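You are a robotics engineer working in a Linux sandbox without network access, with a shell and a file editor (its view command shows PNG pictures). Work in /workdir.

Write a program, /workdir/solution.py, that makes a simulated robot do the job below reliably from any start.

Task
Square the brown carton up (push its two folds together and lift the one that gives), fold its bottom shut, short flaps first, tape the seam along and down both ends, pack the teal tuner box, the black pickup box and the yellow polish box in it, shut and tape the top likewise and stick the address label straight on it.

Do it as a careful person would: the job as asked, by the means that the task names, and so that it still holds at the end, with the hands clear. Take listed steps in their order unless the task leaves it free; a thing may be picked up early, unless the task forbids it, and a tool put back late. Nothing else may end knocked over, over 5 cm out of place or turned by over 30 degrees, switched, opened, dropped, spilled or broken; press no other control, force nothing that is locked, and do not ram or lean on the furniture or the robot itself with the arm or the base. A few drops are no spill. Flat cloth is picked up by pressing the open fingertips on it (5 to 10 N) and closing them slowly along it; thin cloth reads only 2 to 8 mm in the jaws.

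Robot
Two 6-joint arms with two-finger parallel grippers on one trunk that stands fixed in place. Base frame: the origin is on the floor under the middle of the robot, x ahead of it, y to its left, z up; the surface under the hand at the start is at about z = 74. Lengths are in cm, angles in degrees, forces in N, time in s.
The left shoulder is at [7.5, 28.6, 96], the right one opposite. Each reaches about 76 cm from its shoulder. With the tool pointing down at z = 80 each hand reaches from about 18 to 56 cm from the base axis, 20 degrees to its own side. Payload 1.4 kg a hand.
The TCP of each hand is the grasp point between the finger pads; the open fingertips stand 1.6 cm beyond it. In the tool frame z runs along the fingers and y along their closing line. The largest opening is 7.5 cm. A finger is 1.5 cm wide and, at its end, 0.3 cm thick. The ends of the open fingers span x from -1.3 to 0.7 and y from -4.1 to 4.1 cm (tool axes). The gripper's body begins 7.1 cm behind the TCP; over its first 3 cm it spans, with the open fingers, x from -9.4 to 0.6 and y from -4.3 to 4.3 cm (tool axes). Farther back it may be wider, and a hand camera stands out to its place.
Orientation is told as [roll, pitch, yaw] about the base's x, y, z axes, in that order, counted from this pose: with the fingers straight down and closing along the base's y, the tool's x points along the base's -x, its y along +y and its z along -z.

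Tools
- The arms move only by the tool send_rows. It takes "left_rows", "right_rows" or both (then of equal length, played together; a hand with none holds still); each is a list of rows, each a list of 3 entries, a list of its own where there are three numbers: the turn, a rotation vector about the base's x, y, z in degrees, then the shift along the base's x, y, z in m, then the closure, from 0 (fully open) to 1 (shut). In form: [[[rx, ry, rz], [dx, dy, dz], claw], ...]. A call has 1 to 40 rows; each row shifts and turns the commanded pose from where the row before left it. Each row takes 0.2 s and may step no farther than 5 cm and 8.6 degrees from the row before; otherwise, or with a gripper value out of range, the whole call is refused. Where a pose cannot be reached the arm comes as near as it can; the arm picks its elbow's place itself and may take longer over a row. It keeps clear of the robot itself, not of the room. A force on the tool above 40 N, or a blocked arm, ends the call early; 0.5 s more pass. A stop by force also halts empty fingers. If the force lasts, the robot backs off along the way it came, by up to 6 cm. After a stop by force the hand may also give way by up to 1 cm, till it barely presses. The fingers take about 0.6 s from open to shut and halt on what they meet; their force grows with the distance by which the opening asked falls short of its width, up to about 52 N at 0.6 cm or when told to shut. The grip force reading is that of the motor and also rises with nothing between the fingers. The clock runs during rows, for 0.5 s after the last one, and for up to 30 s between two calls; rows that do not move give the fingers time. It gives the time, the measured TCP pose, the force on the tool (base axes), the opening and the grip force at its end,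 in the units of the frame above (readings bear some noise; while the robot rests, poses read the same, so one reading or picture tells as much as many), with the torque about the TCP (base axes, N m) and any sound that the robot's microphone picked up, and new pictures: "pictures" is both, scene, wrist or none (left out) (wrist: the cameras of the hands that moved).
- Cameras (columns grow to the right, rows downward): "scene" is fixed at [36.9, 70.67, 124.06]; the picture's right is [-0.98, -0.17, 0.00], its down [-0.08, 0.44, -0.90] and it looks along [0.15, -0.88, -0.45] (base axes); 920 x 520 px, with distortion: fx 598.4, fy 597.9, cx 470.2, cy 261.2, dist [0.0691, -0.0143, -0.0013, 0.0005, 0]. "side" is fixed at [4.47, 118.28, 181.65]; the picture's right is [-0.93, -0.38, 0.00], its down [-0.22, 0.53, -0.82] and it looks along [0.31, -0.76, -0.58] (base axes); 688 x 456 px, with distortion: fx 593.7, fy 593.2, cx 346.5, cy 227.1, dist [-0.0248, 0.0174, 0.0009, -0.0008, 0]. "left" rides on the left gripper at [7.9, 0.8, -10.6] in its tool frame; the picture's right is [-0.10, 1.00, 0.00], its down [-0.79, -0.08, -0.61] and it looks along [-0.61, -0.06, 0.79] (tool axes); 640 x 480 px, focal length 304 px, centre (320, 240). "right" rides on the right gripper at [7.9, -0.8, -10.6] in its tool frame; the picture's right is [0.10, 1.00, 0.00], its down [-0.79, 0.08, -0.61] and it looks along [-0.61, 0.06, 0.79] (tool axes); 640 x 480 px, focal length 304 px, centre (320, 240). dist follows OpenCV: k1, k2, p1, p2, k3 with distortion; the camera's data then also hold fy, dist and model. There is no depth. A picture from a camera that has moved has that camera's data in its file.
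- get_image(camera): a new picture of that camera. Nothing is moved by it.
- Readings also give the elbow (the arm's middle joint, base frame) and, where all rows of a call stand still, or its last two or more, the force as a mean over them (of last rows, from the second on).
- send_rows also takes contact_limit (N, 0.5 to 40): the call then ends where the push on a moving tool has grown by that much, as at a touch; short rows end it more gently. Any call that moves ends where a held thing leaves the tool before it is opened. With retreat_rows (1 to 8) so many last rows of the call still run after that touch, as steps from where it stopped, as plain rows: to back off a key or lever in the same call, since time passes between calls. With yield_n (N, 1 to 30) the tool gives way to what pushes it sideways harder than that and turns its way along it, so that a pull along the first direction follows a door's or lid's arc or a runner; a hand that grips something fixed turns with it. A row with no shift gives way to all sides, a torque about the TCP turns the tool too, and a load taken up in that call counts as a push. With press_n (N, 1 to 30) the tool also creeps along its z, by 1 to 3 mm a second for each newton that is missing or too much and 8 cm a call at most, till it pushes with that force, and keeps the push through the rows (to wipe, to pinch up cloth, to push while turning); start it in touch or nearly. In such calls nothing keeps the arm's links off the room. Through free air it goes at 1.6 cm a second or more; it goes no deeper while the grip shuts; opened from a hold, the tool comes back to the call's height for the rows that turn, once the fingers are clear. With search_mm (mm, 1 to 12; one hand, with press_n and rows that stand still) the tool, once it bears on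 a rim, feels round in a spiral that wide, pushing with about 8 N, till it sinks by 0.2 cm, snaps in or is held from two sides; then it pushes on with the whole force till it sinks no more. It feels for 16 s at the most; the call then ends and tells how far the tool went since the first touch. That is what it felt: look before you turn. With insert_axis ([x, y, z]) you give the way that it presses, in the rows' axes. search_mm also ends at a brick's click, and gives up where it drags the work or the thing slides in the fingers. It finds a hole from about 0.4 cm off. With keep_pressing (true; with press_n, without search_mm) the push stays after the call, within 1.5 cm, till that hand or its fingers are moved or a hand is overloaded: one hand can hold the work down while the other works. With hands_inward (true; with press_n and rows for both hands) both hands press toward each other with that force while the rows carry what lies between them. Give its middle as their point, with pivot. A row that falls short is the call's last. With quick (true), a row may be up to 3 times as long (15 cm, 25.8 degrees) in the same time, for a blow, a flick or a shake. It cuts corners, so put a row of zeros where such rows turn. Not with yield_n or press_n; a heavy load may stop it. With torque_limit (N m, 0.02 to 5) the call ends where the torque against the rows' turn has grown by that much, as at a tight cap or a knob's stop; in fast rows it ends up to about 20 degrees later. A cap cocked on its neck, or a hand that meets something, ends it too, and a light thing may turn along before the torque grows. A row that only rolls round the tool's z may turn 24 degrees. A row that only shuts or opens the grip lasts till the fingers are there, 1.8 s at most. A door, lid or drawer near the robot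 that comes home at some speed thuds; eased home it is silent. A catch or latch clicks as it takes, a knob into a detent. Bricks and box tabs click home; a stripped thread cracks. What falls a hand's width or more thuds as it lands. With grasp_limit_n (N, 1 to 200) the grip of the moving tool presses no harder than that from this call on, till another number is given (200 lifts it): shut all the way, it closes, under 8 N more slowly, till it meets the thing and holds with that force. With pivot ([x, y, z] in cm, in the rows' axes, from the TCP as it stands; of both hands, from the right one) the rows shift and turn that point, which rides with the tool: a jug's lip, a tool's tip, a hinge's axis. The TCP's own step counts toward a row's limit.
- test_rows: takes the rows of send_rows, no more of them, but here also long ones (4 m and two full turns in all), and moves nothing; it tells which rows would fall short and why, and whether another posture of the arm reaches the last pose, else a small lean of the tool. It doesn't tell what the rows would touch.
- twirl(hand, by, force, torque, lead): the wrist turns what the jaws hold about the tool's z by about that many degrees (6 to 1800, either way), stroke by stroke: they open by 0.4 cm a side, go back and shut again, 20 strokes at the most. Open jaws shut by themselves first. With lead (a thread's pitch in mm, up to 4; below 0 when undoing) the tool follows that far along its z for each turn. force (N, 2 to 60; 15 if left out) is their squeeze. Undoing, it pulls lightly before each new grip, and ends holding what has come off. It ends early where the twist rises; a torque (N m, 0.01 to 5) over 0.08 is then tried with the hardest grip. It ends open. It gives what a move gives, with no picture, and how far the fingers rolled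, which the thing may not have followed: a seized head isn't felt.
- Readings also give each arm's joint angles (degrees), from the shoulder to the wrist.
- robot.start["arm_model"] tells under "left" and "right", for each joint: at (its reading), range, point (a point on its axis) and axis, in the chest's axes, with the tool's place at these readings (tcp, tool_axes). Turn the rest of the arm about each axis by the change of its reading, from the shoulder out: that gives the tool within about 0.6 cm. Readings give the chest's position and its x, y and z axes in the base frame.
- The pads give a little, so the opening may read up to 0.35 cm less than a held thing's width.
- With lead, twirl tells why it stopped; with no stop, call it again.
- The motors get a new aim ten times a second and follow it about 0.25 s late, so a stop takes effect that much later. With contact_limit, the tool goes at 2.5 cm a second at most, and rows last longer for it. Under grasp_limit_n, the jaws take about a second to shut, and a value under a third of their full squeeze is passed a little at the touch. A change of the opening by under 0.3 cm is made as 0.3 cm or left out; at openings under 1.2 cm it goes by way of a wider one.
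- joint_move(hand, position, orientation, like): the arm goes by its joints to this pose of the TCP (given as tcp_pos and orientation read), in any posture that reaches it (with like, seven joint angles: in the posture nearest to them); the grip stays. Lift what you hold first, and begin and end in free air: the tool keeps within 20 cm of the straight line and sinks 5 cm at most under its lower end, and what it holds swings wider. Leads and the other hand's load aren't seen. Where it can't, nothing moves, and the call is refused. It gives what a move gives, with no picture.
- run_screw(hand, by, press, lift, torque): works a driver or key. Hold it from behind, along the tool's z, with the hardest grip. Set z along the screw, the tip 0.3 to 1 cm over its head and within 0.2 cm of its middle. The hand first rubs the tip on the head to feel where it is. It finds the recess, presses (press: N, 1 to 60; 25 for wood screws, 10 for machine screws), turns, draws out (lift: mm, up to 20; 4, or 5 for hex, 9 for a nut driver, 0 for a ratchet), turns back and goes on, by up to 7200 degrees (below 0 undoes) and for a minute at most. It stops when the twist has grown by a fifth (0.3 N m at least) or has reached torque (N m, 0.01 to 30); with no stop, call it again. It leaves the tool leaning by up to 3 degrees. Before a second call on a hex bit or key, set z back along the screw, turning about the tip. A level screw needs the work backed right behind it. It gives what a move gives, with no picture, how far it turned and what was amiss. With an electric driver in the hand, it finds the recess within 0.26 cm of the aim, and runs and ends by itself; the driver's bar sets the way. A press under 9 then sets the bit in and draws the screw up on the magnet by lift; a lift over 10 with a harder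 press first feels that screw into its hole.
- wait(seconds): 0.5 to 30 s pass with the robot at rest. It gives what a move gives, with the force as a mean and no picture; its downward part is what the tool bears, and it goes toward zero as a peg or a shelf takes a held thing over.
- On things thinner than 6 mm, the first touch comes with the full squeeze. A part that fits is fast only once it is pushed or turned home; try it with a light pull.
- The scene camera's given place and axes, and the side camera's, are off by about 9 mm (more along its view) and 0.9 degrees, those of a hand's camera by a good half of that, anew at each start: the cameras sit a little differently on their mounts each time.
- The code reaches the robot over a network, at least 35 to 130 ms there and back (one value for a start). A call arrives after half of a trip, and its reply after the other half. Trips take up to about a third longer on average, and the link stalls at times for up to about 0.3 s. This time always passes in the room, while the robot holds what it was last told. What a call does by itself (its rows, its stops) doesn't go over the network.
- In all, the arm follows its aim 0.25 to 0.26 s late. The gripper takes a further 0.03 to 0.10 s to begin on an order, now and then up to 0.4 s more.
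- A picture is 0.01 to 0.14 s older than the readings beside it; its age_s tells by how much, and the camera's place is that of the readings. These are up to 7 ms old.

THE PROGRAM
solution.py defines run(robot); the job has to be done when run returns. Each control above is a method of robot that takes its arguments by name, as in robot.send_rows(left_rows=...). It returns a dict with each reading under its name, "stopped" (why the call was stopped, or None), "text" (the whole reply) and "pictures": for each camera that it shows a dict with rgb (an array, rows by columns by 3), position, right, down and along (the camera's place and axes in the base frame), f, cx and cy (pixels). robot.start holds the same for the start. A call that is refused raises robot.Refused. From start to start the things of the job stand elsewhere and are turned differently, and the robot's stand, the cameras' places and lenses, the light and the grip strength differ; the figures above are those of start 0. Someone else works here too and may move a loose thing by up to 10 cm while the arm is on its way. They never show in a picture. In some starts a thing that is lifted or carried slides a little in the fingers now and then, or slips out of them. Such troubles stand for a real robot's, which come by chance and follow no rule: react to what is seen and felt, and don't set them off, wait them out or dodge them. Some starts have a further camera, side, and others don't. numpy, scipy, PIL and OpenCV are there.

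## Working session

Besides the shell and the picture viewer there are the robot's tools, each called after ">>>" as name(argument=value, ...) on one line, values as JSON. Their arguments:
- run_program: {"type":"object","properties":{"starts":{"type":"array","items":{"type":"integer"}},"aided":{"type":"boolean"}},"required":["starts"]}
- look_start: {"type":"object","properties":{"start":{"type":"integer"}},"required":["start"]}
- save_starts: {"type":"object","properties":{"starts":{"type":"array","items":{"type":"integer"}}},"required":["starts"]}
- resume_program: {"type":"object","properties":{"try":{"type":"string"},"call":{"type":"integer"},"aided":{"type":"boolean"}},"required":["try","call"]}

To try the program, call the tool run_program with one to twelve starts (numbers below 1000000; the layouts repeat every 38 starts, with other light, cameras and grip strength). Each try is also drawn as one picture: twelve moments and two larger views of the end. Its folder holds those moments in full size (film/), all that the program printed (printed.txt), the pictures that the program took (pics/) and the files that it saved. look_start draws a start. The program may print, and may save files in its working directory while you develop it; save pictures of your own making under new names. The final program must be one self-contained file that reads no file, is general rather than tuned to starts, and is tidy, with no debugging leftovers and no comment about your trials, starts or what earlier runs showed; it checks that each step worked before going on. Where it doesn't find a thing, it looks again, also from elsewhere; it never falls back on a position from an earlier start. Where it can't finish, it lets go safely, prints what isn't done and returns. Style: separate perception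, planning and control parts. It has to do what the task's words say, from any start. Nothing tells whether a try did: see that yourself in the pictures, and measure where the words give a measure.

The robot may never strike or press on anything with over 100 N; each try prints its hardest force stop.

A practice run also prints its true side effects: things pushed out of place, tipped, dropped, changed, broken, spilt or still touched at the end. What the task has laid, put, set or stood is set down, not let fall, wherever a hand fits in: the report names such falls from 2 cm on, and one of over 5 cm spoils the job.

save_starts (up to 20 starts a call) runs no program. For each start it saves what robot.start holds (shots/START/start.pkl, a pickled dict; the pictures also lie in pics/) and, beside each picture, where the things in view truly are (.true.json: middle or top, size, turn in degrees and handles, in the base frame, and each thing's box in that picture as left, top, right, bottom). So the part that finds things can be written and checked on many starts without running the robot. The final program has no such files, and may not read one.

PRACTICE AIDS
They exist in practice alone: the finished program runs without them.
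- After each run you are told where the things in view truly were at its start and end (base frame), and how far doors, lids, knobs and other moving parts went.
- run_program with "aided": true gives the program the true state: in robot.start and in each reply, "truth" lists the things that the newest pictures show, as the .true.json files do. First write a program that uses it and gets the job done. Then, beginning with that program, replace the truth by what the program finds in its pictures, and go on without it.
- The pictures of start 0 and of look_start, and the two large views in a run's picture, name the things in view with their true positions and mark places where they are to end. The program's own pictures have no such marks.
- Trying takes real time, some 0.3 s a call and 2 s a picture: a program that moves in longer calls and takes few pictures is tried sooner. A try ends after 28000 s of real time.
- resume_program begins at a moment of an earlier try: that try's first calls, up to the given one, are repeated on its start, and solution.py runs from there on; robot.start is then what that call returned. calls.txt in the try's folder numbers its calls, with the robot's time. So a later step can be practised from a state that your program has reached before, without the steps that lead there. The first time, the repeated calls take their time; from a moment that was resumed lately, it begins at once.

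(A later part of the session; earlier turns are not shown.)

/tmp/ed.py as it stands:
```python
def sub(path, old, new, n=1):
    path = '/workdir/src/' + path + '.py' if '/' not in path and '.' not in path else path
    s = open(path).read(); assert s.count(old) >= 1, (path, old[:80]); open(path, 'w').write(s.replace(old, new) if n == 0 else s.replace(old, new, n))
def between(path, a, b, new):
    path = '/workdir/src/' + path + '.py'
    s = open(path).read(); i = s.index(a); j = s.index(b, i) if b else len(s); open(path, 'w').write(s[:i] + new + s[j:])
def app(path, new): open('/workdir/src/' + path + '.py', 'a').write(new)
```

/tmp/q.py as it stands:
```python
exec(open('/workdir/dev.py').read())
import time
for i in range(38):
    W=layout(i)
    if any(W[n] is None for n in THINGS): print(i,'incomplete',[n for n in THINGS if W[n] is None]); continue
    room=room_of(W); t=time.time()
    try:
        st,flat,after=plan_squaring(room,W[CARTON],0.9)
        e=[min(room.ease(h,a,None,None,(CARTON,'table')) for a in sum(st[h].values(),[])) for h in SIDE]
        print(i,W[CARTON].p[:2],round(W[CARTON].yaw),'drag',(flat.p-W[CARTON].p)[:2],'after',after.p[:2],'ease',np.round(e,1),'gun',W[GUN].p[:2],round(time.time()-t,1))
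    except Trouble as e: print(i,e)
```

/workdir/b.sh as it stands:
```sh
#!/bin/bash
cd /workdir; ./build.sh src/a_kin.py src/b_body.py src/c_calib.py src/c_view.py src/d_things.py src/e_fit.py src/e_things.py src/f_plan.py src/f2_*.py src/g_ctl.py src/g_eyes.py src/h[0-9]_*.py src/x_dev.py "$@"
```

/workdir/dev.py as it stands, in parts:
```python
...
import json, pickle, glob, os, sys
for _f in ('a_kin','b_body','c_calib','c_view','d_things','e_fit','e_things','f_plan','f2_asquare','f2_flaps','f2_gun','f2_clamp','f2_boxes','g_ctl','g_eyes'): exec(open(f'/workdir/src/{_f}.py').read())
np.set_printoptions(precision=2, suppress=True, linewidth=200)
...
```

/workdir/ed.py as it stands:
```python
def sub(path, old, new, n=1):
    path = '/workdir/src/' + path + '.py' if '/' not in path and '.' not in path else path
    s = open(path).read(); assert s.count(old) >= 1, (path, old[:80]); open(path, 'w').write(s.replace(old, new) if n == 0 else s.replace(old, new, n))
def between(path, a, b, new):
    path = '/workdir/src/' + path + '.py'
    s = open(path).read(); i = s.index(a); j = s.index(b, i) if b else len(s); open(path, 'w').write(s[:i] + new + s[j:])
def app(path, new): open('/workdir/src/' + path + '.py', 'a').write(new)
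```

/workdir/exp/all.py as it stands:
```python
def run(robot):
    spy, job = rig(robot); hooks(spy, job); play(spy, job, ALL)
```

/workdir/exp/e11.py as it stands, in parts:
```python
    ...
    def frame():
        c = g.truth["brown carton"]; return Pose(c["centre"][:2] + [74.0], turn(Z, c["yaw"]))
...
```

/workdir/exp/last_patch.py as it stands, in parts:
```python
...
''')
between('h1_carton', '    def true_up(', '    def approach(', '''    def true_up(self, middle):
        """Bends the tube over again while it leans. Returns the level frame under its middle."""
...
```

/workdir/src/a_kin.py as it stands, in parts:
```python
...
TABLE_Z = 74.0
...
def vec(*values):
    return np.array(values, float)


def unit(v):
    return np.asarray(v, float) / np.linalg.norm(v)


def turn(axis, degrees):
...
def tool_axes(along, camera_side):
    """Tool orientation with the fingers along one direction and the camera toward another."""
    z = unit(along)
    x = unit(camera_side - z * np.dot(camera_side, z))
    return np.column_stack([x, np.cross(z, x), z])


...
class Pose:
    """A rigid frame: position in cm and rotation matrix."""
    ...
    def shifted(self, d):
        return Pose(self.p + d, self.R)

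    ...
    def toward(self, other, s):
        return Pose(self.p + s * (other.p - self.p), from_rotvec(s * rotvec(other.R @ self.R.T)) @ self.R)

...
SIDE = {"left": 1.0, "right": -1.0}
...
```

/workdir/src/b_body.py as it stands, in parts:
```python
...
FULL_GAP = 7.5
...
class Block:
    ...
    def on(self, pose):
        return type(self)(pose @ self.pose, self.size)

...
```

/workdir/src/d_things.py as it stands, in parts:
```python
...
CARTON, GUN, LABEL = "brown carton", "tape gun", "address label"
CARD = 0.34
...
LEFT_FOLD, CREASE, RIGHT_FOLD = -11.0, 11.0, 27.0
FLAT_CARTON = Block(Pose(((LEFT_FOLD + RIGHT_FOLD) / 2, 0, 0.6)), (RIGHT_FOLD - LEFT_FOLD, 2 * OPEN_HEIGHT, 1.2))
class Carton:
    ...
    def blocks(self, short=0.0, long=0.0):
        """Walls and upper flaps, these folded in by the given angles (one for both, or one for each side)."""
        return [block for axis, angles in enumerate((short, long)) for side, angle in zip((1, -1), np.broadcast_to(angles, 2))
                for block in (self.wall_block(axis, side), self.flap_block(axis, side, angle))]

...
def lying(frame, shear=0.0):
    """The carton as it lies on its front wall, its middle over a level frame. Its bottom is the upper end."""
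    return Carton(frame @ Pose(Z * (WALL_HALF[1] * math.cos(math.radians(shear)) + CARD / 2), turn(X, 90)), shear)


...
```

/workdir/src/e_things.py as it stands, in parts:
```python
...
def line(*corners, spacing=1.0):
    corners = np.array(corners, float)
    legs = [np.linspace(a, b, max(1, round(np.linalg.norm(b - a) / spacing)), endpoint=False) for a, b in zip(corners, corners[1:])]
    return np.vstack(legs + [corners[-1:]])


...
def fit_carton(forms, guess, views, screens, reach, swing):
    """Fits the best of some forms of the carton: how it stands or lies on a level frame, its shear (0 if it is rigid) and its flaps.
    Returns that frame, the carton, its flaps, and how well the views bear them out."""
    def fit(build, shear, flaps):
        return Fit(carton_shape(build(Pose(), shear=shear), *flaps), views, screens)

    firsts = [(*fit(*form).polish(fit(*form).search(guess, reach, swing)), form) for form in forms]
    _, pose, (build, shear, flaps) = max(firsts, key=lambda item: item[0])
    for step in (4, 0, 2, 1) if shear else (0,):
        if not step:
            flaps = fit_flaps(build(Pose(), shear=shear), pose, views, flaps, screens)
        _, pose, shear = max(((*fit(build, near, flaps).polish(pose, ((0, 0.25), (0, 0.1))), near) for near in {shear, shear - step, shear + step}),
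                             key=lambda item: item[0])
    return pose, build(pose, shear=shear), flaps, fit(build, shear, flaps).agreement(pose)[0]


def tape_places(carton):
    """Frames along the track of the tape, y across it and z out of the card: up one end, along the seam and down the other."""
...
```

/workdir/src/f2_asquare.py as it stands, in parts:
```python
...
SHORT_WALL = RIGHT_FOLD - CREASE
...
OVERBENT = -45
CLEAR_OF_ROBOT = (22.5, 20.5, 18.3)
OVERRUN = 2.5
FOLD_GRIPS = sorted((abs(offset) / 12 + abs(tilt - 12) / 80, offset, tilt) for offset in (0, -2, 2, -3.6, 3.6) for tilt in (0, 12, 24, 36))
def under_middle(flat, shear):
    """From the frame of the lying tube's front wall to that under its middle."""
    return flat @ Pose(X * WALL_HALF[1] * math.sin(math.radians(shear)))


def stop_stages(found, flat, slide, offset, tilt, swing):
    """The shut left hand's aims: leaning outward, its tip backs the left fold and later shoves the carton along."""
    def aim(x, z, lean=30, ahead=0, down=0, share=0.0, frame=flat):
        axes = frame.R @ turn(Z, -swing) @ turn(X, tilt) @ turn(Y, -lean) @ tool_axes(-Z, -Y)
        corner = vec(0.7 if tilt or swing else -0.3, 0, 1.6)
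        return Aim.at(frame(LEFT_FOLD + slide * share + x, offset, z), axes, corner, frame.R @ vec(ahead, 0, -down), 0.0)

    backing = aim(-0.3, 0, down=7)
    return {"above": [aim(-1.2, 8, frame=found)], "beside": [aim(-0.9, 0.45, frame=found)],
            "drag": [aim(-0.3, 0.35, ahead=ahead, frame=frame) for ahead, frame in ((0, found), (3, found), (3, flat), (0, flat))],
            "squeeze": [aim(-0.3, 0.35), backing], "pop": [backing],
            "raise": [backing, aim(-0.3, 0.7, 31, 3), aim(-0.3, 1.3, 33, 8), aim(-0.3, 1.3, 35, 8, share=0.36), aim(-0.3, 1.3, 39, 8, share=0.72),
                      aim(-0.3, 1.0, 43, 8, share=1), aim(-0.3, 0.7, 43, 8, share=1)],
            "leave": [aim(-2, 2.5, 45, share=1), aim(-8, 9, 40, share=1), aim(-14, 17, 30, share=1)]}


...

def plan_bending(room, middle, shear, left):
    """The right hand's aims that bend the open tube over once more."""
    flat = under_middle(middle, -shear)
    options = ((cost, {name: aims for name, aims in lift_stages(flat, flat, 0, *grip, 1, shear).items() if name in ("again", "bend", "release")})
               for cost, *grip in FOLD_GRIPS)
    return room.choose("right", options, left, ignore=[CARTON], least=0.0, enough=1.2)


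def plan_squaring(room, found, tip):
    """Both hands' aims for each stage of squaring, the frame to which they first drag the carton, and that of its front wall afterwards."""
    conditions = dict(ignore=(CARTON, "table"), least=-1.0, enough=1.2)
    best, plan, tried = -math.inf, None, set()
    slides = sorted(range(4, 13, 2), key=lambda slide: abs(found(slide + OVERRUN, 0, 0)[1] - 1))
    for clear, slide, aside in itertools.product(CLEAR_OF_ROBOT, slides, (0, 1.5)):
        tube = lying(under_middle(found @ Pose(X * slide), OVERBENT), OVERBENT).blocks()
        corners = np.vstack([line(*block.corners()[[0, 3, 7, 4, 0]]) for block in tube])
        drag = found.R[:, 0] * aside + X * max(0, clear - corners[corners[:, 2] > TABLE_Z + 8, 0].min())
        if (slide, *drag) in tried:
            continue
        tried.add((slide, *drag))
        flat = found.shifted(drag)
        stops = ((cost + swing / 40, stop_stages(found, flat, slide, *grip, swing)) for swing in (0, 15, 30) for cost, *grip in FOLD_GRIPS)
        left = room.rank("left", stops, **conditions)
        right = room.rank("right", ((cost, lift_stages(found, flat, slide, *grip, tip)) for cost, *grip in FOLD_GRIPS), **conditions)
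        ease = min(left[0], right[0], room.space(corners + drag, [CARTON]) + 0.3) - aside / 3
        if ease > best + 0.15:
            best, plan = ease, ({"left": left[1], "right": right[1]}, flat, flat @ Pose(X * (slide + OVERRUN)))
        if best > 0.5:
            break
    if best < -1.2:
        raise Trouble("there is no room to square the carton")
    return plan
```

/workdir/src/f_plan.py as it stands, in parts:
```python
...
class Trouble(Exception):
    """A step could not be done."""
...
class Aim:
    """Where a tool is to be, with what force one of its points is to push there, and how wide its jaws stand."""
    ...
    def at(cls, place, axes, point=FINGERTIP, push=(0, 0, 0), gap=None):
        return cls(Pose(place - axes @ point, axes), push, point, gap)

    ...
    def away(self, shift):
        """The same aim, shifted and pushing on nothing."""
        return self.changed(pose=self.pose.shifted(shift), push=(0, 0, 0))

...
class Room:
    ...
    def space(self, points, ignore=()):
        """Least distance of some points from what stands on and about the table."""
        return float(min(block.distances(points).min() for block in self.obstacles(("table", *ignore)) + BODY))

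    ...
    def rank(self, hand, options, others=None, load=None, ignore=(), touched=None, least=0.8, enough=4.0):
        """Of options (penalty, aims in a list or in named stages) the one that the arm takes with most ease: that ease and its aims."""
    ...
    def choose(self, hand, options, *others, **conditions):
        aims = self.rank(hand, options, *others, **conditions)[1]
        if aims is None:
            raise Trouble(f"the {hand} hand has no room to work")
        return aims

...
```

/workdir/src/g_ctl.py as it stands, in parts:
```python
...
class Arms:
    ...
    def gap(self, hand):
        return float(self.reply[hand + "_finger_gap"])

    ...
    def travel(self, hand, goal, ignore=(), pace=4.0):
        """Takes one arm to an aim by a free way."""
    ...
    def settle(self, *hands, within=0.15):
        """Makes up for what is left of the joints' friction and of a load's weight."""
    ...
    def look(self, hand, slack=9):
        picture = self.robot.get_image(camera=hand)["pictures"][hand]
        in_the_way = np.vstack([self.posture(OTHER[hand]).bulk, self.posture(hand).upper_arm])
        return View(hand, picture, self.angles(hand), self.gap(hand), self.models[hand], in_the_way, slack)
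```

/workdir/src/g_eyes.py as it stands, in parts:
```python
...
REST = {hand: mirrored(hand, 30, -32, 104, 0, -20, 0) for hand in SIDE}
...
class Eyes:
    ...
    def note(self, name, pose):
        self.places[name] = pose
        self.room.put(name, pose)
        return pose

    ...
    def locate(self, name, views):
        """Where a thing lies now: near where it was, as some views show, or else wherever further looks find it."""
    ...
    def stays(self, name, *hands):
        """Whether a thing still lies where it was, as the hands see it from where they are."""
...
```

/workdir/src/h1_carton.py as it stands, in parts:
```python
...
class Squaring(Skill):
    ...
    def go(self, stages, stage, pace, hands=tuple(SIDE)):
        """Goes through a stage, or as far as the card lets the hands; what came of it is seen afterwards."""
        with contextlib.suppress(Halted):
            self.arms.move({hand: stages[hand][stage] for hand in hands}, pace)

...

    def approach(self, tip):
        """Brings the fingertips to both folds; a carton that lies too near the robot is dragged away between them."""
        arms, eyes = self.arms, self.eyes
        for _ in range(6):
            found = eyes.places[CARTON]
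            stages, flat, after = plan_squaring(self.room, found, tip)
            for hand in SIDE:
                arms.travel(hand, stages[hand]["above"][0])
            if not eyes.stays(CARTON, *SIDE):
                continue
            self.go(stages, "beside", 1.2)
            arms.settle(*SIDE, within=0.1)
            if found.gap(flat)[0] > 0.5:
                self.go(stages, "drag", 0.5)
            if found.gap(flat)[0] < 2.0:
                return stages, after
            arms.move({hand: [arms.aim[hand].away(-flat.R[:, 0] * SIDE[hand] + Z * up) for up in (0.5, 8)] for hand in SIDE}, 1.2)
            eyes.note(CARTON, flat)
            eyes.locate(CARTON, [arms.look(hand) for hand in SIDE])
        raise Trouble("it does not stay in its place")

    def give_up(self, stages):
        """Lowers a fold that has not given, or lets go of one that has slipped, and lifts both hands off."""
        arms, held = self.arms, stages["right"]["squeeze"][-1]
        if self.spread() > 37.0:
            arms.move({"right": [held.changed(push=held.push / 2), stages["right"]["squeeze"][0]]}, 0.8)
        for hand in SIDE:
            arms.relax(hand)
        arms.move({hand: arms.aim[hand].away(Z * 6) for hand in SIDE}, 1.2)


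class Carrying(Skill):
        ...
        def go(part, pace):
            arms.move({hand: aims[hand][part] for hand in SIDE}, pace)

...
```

```bash
cd /workdir && cat > /tmp/p.py <<'EOF'
from ed import *
between('f2_asquare','def stop_stages','def plan_bending','''def drag_stages(found, flat, x, y, tilt, twist):
    """A hand's aims: its fingertips press on the flat carton and draw it along the table."""
    def aim(frame, z, down=0, ahead=0):
        axes = frame.R @ turn(X, tilt) @ turn(Z, twist) @ tool_axes(-Z, -Y)
        return Aim.at(frame(x, y, z), axes, vec(0.7, 0, 1.6), unit(flat.p - found.p) * ahead - Z * down, 2.5)

    return {"above": [aim(found, 8)], "near": [aim(found, 2.2)],
            "drag": [aim(found, 1.0), aim(found, 0.8, 7), aim(found, 0.8, 7, 3), aim(flat, 0.8, 7, 3), aim(flat, 0.8, 7)],
            "off": [aim(flat, 1.2), aim(flat, 9)]}


def plan_drag(room, found, flat):
    return {hand: room.choose(hand, ((abs(tilt - 12) / 40 + abs(y - 3) / 10 + abs(twist) / 60, drag_stages(found, flat, x, y, tilt, twist * SIDE[hand]))
                                     for tilt in (12, 0, 24) for y in (3, 7, 10) for twist in (0, -25, 25)),
                              ignore=(CARTON, "table"), least=0.0, enough=2.0) for hand, x in (("left", -5), ("right", 21))}


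def stop_stages(flat, slide, offset, tilt, swing):
    """The shut left hand's aims: leaning outward, its tip backs the left fold and later shoves the carton along."""
    def aim(x, z, lean=30, ahead=0, down=0, share=0.0):
        axes = flat.R @ turn(Z, -swing) @ turn(X, tilt) @ turn(Y, -lean) @ tool_axes(-Z, -Y)
        corner = vec(0.7 if tilt or swing else -0.3, 0, 1.6)
        return Aim.at(flat(LEFT_FOLD + slide * share + x, offset, z), axes, corner, flat.R @ vec(ahead, 0, -down), 0.0)

    backing = aim(-0.3, 0, down=7)
    return {"above": [aim(-1.2, 8)], "beside": [aim(-0.9, 0.45)], "squeeze": [aim(-0.3, 0.35), backing], "pop": [backing],
            "raise": [backing, aim(-0.3, 0.7, 31, 3), aim(-0.3, 1.3, 33, 8), aim(-0.3, 1.3, 35, 8, share=0.36), aim(-0.3, 1.3, 39, 8, share=0.72),
                      aim(-0.3, 1.0, 43, 8, share=1), aim(-0.3, 0.7, 43, 8, share=1)],
            "leave": [aim(-2, 2.5, 45, share=1), aim(-8, 9, 40, share=1), aim(-14, 17, 30, share=1)]}


def lift_stages(flat, slide, offset, tilt, tip, shear=0):
    """The open right hand's aims: the tip of its outer finger squeezes and lifts the right fold, then both fingers bend it over."""
    def aim(x, z, lean=18, squeeze=0, down=0, share=0.0, pitch=0.0, deep=0.0):
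        axes = flat.R @ turn(X, tilt + pitch * max(0, 25 - tilt)) @ turn(Y, lean) @ tool_axes(-Z, -Y)
        corner = vec(0.7 if tilt or pitch else -0.3, -FULL_GAP / 2, 1.6 - deep)
        push = unit(vec(LEFT_FOLD - x, 0, -z)) * squeeze - Z * down
        return Aim.at(flat(x + slide * share, offset, z), axes, corner, flat.R @ push, FULL_GAP)

    def arc(angle, lean, squeeze=0, down=0, share=1.0, pitch=1.0, deep=0.0):
        x, _, z = vec(CREASE + 0.1, 0, CARD) + turn(Y, -angle) @ X * SHORT_WALL
        return aim(x, z, lean, squeeze, down, share, pitch, deep)

    beside = aim(RIGHT_FOLD + 0.6, tip)
    return {"above": [beside.away(Z * 7)], "beside": [beside],
            "squeeze": [aim(RIGHT_FOLD + 0.3, tip)] * 2 + [aim(RIGHT_FOLD, tip), aim(RIGHT_FOLD, tip, 18, 8)],
            "pop": [aim(RIGHT_FOLD, tip + 2.5, 18, squeeze) for squeeze in (10, 18, 26)]
            + [arc(22, 18, 18, 0, 0, 0, 0.3), arc(34, 18, 12, 0, 0, 0, 0.4)],
            "raise": [arc(48, 18, 6, 0, 0, 0, 0.45), arc(62, 18, 3, 0, 0, 0, 0.5), arc(62, 17, 9, 0, 0, 0.3, 0.2),
                      arc(72, 15, 9, 0, 0.36, 0.6, 0.2), arc(86, 12, 9, 0, 0.72, 0.9, 0.2), arc(100, 8, 9, deep=0.2), arc(102, -4, 9, 8)],
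            "leave": [arc(102, -4, 4, 10)],
            "again": [arc(87 - shear, -4).away(flat.R @ vec(1, 0, 4)), arc(87 - shear, -4).away(flat.R[:, 0]), arc(90 - shear, -4, 3, 3),
                      arc(95 - shear / 2, -4, 3, 4), arc(100, -4, 0, 8)],
            "bend": [arc(angle, -4, 0, 10) for angle in (112, 125, 135, 140)],
            "release": [arc(angle, -4, 0, down) for angle, down in ((130, 6), (115, 4), (100, 2))]
            + [arc(90, -4).away(flat.R @ vec(out, 0, up)) for out, up in ((0, 0.3), (3.5, 0.5), (4, 5))]}


''')
sub('f2_asquare','lift_stages(flat, flat, 0,','lift_stages(flat, 0,')
between('f2_asquare','def plan_squaring',None,'''def plan_squaring(room, found, tip, may_drag):
    """Both hands' aims for each stage of squaring, the frame to which they first drag the carton, and that of its front wall afterwards."""
    conditions = dict(ignore=(CARTON, "table"), least=-1.0, enough=1.2)
    best, plan, tried = -math.inf, None, set()
    slides = sorted(range(4, 13, 2), key=lambda slide: abs(found(slide + OVERRUN, 0, 0)[1] - 1))
    homeward = found.toward(Pose((43, 5, TABLE_Z), turn(Z, -85)), 0.5)
    for start, clear, slide in itertools.product([found, homeward][:1 + may_drag], CLEAR_OF_ROBOT, slides):
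        tube = lying(under_middle(start @ Pose(X * slide), OVERBENT), OVERBENT).blocks()
        corners = np.vstack([line(*block.corners()[[0, 3, 7, 4, 0]]) for block in tube])
        lack = clear - corners[corners[:, 2] > TABLE_Z + 8, 0].min()
        drag = X * (lack + 0.5 if lack > 1 and may_drag else 0)
        if (start is found, slide, *drag) in tried:
            continue
        tried.add((start is found, slide, *drag))
        flat = start.shifted(drag)
        stops = ((cost + swing / 40, stop_stages(flat, slide, *grip, swing)) for swing in (0, 15, 30) for cost, *grip in FOLD_GRIPS)
        left = room.rank("left", stops, **conditions)
        right = room.rank("right", ((cost, lift_stages(flat, slide, *grip, tip)) for cost, *grip in FOLD_GRIPS), **conditions)
        ease = min(left[0], right[0], room.space(corners + drag, [CARTON]) + 0.3) - 0.3 * (start is not found)
        if ease > best + 0.15:
            best, plan = ease, ({"left": left[1], "right": right[1]}, flat, flat @ Pose(X * (slide + OVERRUN)))
        if best > 0.5:
            break
    if best < -1.2:
        raise Trouble("there is no room to square the carton")
    return plan
''')
between('h1_carton','    def approach','    def give_up','''    def approach(self, tip):
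        """Brings the fingertips to both folds; a carton that lies where the hands have no room is first dragged away from there."""
        arms, eyes = self.arms, self.eyes
        for attempt in range(7):
            found = eyes.places[CARTON]
            stages, flat, after = plan_squaring(self.room, found, tip, attempt < 4)
            misplaced = found.gap(flat)[0] > 0.5
            if misplaced:
                stages = plan_drag(self.room, found, flat)
            for hand in SIDE:
                arms.travel(hand, stages[hand]["above"][0])
            if not eyes.stays(CARTON, *SIDE):
                continue
            if not misplaced:
                self.go(stages, "beside", 1.2)
                arms.settle(*SIDE, within=0.1)
                return stages, after
            for stage, pace in (("near", 1.5), ("drag", 0.6), ("off", 1.5)):
                self.go(stages, stage, pace)
            eyes.note(CARTON, flat)
            eyes.locate(CARTON, [arms.look(hand) for hand in SIDE])
        raise Trouble("it does not stay in its place")

''')
EOF
python3 /tmp/p.py && sed -i 's/plan_squaring(room,W\[CARTON\],0.9)/plan_squaring(room,W[CARTON],0.9,True); d=plan_drag(room,W[CARTON],flat) if flat.gap(W[CARTON])[0]>.5 else None/; s/,round(time.time()-t,1))/,round(time.time()-t,1), d and [(W[CARTON].inv()(d[h]["drag"][0].place).round(),d[h]["drag"][0].pose.R[:,2]) for h in SIDE], round(flat.yaw))/' /tmp/q.py && OMP_NUM_THREADS=1 python3 /tmp/q.py | grep -v incompl; cat src/h4_packing.py
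```

```text
1 [39.7 -1.7] -67 drag [2.63 0.  ] after [44.87 -7.68] ease [2.3 1.6] gun [42.  22.4] 0.3 [(array([-5.,  3.,  1.]), array([ 0.19,  0.08, -0.98])), (array([21.,  3.,  1.]), array([ 0.19,  0.08, -0.98]))] -67
2 [44.7 11.1] -72 drag [0. 0.] after [47.94  1.11] ease [1.3 1.2] gun [52.5 33.5] 0.3 None -72
3 [54.1  8.7] -106 drag [0. 0.] after [50.65 -3.32] ease [1.5 1. ] gun [53.5 34.4] 1.3 None -106
6 [45.8  9.6] -83 drag [0. 0.] after [46.84  1.16] ease [1.3 2.6] gun [49.6 30.9] 0.5 None -83
7 [46.5  0.5] -90 drag [0. 0.] after [46.5 -6. ] ease [1.3 1.2] gun [48.9 22.2] 0.3 None -90
8 [49.7 -3.9] -108 drag [0. 0.] after [ 47.07 -11.98] ease [0.8 0.4] gun [44.4 21.1] 3.0 None -108
11 [39.1  7.6] -68 drag [3.03 0.  ] after [44.56  1.57] ease [2.  3.2] gun [47.6 31.3] 0.3 [(array([-5.,  3.,  1.]), array([ 0.19,  0.08, -0.98])), (array([21.,  3.,  1.]), array([ 0.19,  0.08, -0.98]))] -68
12 [45.4 -0.2] -87 drag [0. 0.] after [45.74 -6.69] ease [1.3 3.6] gun [52.3 21.6] 0.2 None -87
14 [47.8 10.9] -115 drag [-2.4  -2.95] after [43.58 -2.39] ease [2.  0.7] gun [47.4 33.3] 3.3 [(array([-5.,  3.,  1.]), array([ 0.19, -0.09, -0.98])), (array([21.,  3.,  1.]), array([ 0.19, -0.09, -0.98]))] -100
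15 [46.5 10.5] -90 drag [0. 0.] after [46.5  2. ] ease [1.3 1.6] gun [48.8 32.2] 0.3 None -90
16 [46.   3.7] -88 drag [0. 0.] after [46.23 -2.8 ] ease [1.2 2.3] gun [43.9 27.1] 0.3 None -88
21 [28.2  2.7] -83 drag [8.14 0.  ] after [37.13 -3.75] ease [0.9 1.2] gun [35.6 24.2] 2.8 [(array([-5.,  3.,  1.]), array([ 0.21,  0.03, -0.98])), (array([21.,  3.,  1.]), array([ 0.21,  0.03, -0.98]))] -83
23 [48.6 13.4] -108 drag [-2.8 -4.2] after [44.38 -3.22] ease [3.2 1.7] gun [51.2 34.9] 3.7 [(array([-5.,  3.,  1.]), array([ 0.2 , -0.06, -0.98])), (array([21.,  3.,  1.]), array([ 0.2 , -0.06, -0.98]))] -96
28 [37.8  4.4] -93 drag [0. 0.] after [37.36 -4.09] ease [0.8 1.7] gun [35.9 26.1] 1.0 None -93
29 [46.2  4.1] -54 drag [0. 0.] after [50.02 -1.16] ease [3.5 3.1] gun [52.6 29. ] 0.4 None -54
30 [41.6  7.2] -70 drag [0. 0.] after [43.82  1.09] ease [3.5 1.9] gun [47.4 32.9] 0.3 None -70
31 [48.3  5.5] -74 drag [0. 0.] after [50.09 -0.75] ease [1.8 1.8] gun [51.6 29. ] 0.4 None -74
33 [37.3 15.4] -91 drag [0. 0.] after [37.05  0.9 ] ease [1. 1.] gun [49.  34.7] 0.5 None -91
34 [26.9  7.9] -87 drag [10.24  0.  ] after [37.48  1.41] ease [2.1 1.2] gun [36.7 33.5] 0.5 [(array([-5.,  3.,  1.]), array([ 0.21,  0.01, -0.98])), (array([21.,  3.,  1.]), array([ 0.21,  0.01, -0.98]))] -87
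35 [46.5  5.5] -90 drag [0. 0.] after [46.5 -1. ] ease [1.3 1.8] gun [48.9 27.2] 0.4 None -90
37 [54.2  9.7] -106 drag [-5.6  -2.35] after [47.79 -1.11] ease [1.7 1.5] gun [51.1 32. ] 2.8 [(array([-5.,  3.,  1.]), array([ 0.39, -0.11, -0.91])), (array([21.,  3.,  1.]), array([ 0.2 , -0.06, -0.98]))] -96


# ---------------------------------------------------------------- control: the boxes and the label

BOX_GRIP = 25.0


class Packing(Skill):
    """Puts the boxes into the carton with the right hand."""

    def pack(self, name):
        """Takes a box from the table into the carton, unless it is there."""
        for _ in range(7):
            if name not in self.eyes.places:
                return
            place = self.eyes.places[name]
            grasp, pick, berth = plan_packing(self.room, self.eyes.carton, name, place, self.arms.posture("left"))
            try:
                if self.pick_up(name, grasp, pick):
                    self.put_in(name, berth)
            except Halted:
                self.recover(name, place, pick)
        raise Trouble(f"the hand does not get the {name} into the carton")

    def holds(self, name):
        return abs(self.arms.gap("right") - BOXES[name][1]) < 0.6

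    def pick_up(self, name, grasp, aims):
        arms = self.arms
        arms.travel("right", aims[0])
        if not self.eyes.stays(name, "right"):
            return False
        arms.move({"right": aims[1]}, 1.2)
        arms.settle("right")
        arms.grip("right", 0.0, grasp_limit_n=BOX_GRIP)
        if not self.holds(name):
            self.let_go(aims)
            return False
        self.eyes.forget(name)
        arms.load["right"] = placed(box_balls(BOXES[name]), grasp.inv())
        arms.move({"right": aims[2].changed(gap=0.0)}, 1.5)
        return True

    def let_go(self, pick):
        self.arms.unload("right")
        self.arms.move({"right": pick[1]}, rest=2)
        self.arms.move({"right": pick[0]}, 1.5)

    def put_in(self, name, aims):
        arms, down = self.arms, [aim.changed(gap=0.0) for aim in aims[:5]]
        arms.travel("right", down[0])
        arms.move({"right": down[1:4]}, 1.5)
        arms.settle("right")
        arms.move({"right": down[4].changed(push=-Z * 3)}, 0.5)
        if not self.holds(name) or arms.miss("right")[2] > 2.0:
            raise Halted(f"the {name} has not gone down to its place")
        arms.grip("right", aims[5].gap + 0.2)
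        arms.unload("right")
        arms.move({"right": aims[5:]}, 1.5)

    def recover(self, name, place, pick):
        """After a mishap, sets a box that is still held back in its place, and looks for one that is not in the carton."""
        arms, eyes = self.arms, self.eyes
        over_carton = eyes.carton.hull(40).distances(arms.pose("right").p) < -1.5
        arms.come_off("right")
        if arms.load["right"] is not None:
            arms.travel("right", pick[2].changed(gap=0.0))
            arms.move({"right": pick[1].changed(gap=0.0)}, 1.0)
            self.let_go(pick)
            over_carton = False
        if not over_carton:
            eyes.note(name, place)
            eyes.refresh(name, "right")
        eyes.standing(UPRIGHT)


class Labelling(Skill):
    """Peels the label off its feeder with the right hand and sticks it on the carton with both."""

    def peel(self):
        arms, eyes = self.arms, self.eyes
        for _ in range(4):
            style, aims, spot = plan_label(self.room, eyes.carton, eyes.places[LABEL], arms.posture("left"))
            arms.travel("right", aims[0])
            if not eyes.stays(LABEL, "right"):
                continue
            arms.settle("right")
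            arms.move({"right": aims[1]}, 0.8)
            arms.settle("right")
            arms.grip("right", 0.0, grasp_limit_n=FULL_GRIP)
            arms.move({"right": aims[2]}, 0.5)
            arms.move({"right": aims[3]}, 0.8)
            arms.load["right"] = placed(LABEL_BALLS, label_grasp(20, *style).inv())
            return style, spot
        raise Trouble("the hand does not get hold of it")

    def lay(self, style, spot):
        arms = self.arms
        lay, dabs = plan_laying(self.room, self.eyes.carton, spot, style)
        arms.travel("right", lay[0])
        arms.settle("right")
        arms.load["right"] = None
        arms.move({"right": lay[1:4]}, 0.8)
        arms.travel("left", dabs[0].away(Z * 2))
        arms.settle("left")
        arms.move({"left": dabs[:5]}, 0.8)
        arms.move({"right": lay[4]}, rest=2)
        arms.move({"right": lay[5]}, 0.6)
        arms.move({"right": lay[6], "left": dabs[5]}, 1.5)
        arms.travel("right", REST["right"])

    def press(self, spot):
        arms = self.arms
        dabs = self.room.choose("left", dab_options(spot, sum(DAB_ROWS, [])), arms.posture("right"), ignore=[CARTON])
        arms.travel("left", dabs[0].away(Z))
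        arms.settle("left")
        arms.move({"left": dabs + [dabs[-1].away(Z * 4)]}, 0.8)
```

```bash
cd /workdir && cat > /tmp/p.py <<'EOF'
from ed import *
sub('f2_asquare','''        ease = min(left[0], right[0], room.space(corners + drag, [CARTON]) + 0.3) - 0.3 * (start is not found)
''','''        ease = min(left[0], right[0], room.space(corners + drag, [CARTON]) + 0.3)
        if start is not found:
            ease = min(ease, room.space(line(*FLAT_CARTON.on(flat).corners()[[1, 3, 7, 5, 1]]), [CARTON])) - 0.3
''')
sub('g_eyes','''                return pose
        return None
''','''                return pose
            self.arms.travel(hand, REST[hand])
        return None
''')
EOF
python3 /tmp/p.py && OMP_NUM_THREADS=1 python3 /tmp/q.py | grep -v incompl | cut -c1-110 | grep -v "drag \[0. 0.\]"; grep -n "def corners" -A4 src/b_body.py; cat m.sh; cat mock.py | head -80
```

```text
1 [39.7 -1.7] -67 drag [2.63 0.  ] after [44.87 -7.68] ease [2.3 1.6] gun [42.  22.4] 0.3 [(array([-5.,  3.,  
11 [39.1  7.6] -68 drag [3.03 0.  ] after [44.56  1.57] ease [2.  3.2] gun [47.6 31.3] 0.2 [(array([-5.,  3., 
14 [47.8 10.9] -115 drag [-2.4  -2.95] after [43.58 -2.39] ease [2.  0.7] gun [47.4 33.3] 3.1 [(array([-5.,  3
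21 [28.2  2.7] -83 drag [8.14 0.  ] after [37.13 -3.75] ease [0.9 1.2] gun [35.6 24.2] 1.9 [(array([-5.,  3., 
34 [26.9  7.9] -87 drag [10.24  0.  ] after [37.48  1.41] ease [2.1 1.2] gun [36.7 33.5] 0.3 [(array([-5.,  3.
35:    def corners(self):
36-        return self.pose(np.array(list(itertools.product((-0.5, 0.5), repeat=3))) * self.size)
37-
38-    def distances(self, points):
39-        """Signed distances of points."""
#!/bin/bash
# mock on two cores: m.sh [layouts...]
cd /workdir; export OMP_NUM_THREADS=1
if [ $# = 0 ]; then A=h0; B=h1; else A=""; B=""; k=0; for i in "$@"; do if [ $((k%2)) = 0 ]; then A="$A $i"; else B="$B $i"; fi; k=$((k+1)); done; fi
M=a python3 mock.py $A > /tmp/a.txt 2>&1 &
if [ -n "$B" ]; then M=b python3 mock.py $B > /tmp/b.txt 2>&1; else : > /tmp/b.txt; fi; wait
cat /tmp/a.txt /tmp/b.txt | grep -v "^trouble in\|^all done" | sed 's/all done//; s/trouble in \([a-z_0-9]*\) .*/\1/' | tr -d '"' | sed -z 's/\n    robot time/ t/g' | cut -c1-260
#!/usr/bin/env python3
# dry run of solution.py without physics or pictures: mock.py LAYOUT...   (eyes return what is expected)
import sys, os, pickle, numpy as np, time, glob, json
D = {}; exec(open('/workdir/dev.py').read(), D)
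work = f'/tmp/mock{os.environ.get("M", "")}'; os.makedirs(work, exist_ok=True); os.chdir(work)
for lay in (D['FULL'] if sys.argv[1] == 'all' else D['FULL'][int(sys.argv[1][1])::2] if sys.argv[1][0] == 'h' else map(int, sys.argv[1:])):
    G = {'__name__': 'solution'}; exec(compile(open('/workdir/solution.py').read(), 'solution.py', 'exec'), G)
    Pose, from_rpy, to_rpy, from_rotvec, inverse, Block = (G[k] for k in 'Pose from_rpy to_rpy from_rotvec inverse Block'.split())
    r = pickle.load(open(f'/workdir/shots/{lay}/start.pkl', 'rb')); W = {k: Pose(v.p, v.R) if hasattr(v, 'R') else v for k, v in D['layout'](lay).items()}
    class Robot:
        class Refused(Exception): pass
        def __init__(s):
            s.r = dict(r, truth=[], stopped=None, text='', pictures={}); s.start = dict(s.r); s.width = {'left': 0, 'right': 0}
            s.P = {h: Pose(r[h + '_tcp_pos'], from_rpy(r[h + '_orientation'])) for h in ('left', 'right')}
        def send_rows(s, **k):
            for h in s.P:
                rows = k.get(h + '_rows')
                if not rows: continue
                assert 1 <= len(rows) <= 40
                for w, d, c in rows:
                    assert np.linalg.norm(w) <= 8.6 and np.linalg.norm(d) <= 0.05 and 0 <= c <= 1
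                    s.P[h] = Pose(s.P[h].p + 100 * np.array(d), from_rotvec(w) @ s.P[h].R)
                n = len(rows)
                s.r.update({h + '_tcp_pos': list(s.P[h].p), h + '_orientation': list(to_rpy(s.P[h].R)), h + '_joint angles': list(np.insert(inverse(h, s.P[h]), 2, 0)), h + '_finger_gap': round(7.5 * (1 - c), 2)})
            s.r['t'] += 0.2 * n + 0.6
            return dict(s.r)
        def get_image(s, camera): return dict(s.r, pictures={camera: dict(rgb=np.zeros((480, 640, 3), np.uint8), f=304, cx=320, cy=240)})
        def wait(s, **k): return dict(s.r)
    SHEAR = [int(os.environ['SHEAR'])] if 'SHEAR' in os.environ else []
    e = W.get('table', (W['tape gun'].p[0] - 20, W['tape gun'].p[1] - 77))
    G.update(match_features=lambda v: None, calibrate=lambda v, m: {h: G['ArmModel'](h) for h in G['SIDE']}, find_table=lambda v: Block(Pose((e[0] + 50, e[1] + 100, 54)), (100, 200, 40)),
             find_leaflet=lambda v, t: W.get('leaflet', Pose((e[0] + 41, e[1] + 49, 74))), find=lambda th, *a: W[[n for n, t in G['THINGS'].items() if t is th][0]],
             tape_contrasts=lambda *a: np.ones(15), fit_carton=lambda forms, guess, *a: (guess, forms[0][0](guess, shear=SHEAR.pop() if SHEAR and len(forms) == 2 else 0), np.array([np.broadcast_to(x, 2) for x in forms[0][2]], float), 1))
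    G['Eyes'].grasp_on = lambda s, name, hand, grasp: grasp; G['Eyes'].label = lambda s: [s.look_at(h, s.carton.pose(0, 0, 5.3), 28, drop=65) for h in G['SIDE']] and s.carton.pose
    G['Eyes'].locate = lambda s, name, views: s.places[name]
    G['Arms'].pose = lambda s, h: s.aim[h].pose if h in getattr(s, 'aim', {}) else s.models[h].tool(s.readings(h))
    G['Squaring'].spread = lambda s: 36.4; G['Carrying'].spread = lambda s: 22.3
    exec(open('/workdir/mock_more.py').read(), G)
    t = time.time(); R = Robot(); print(lay, end=' '); G['run'](R); print('    robot time', round(R.r['t'] - r['t']), 'cpu', round(time.time() - t), [l for l in open('log.txt') if l.startswith('!!')], flush=True)
    os.rename('log.txt', f'log{lay}.txt')
```

```bash
cd /workdir && ./b.sh exp/e41.py exp/all.py && SHEAR=12 WHY=1 ./m.sh 34 21 14 1
```

```text
34  t 680 cpu 36 []
14  t 674 cpu 32 []
21 
  no room right 1.4 look_at
     0 [40.2 -6.8 95.4] {'other': 1.0} t 771 cpu 34 []
1  t 675 cpu 30 []
```

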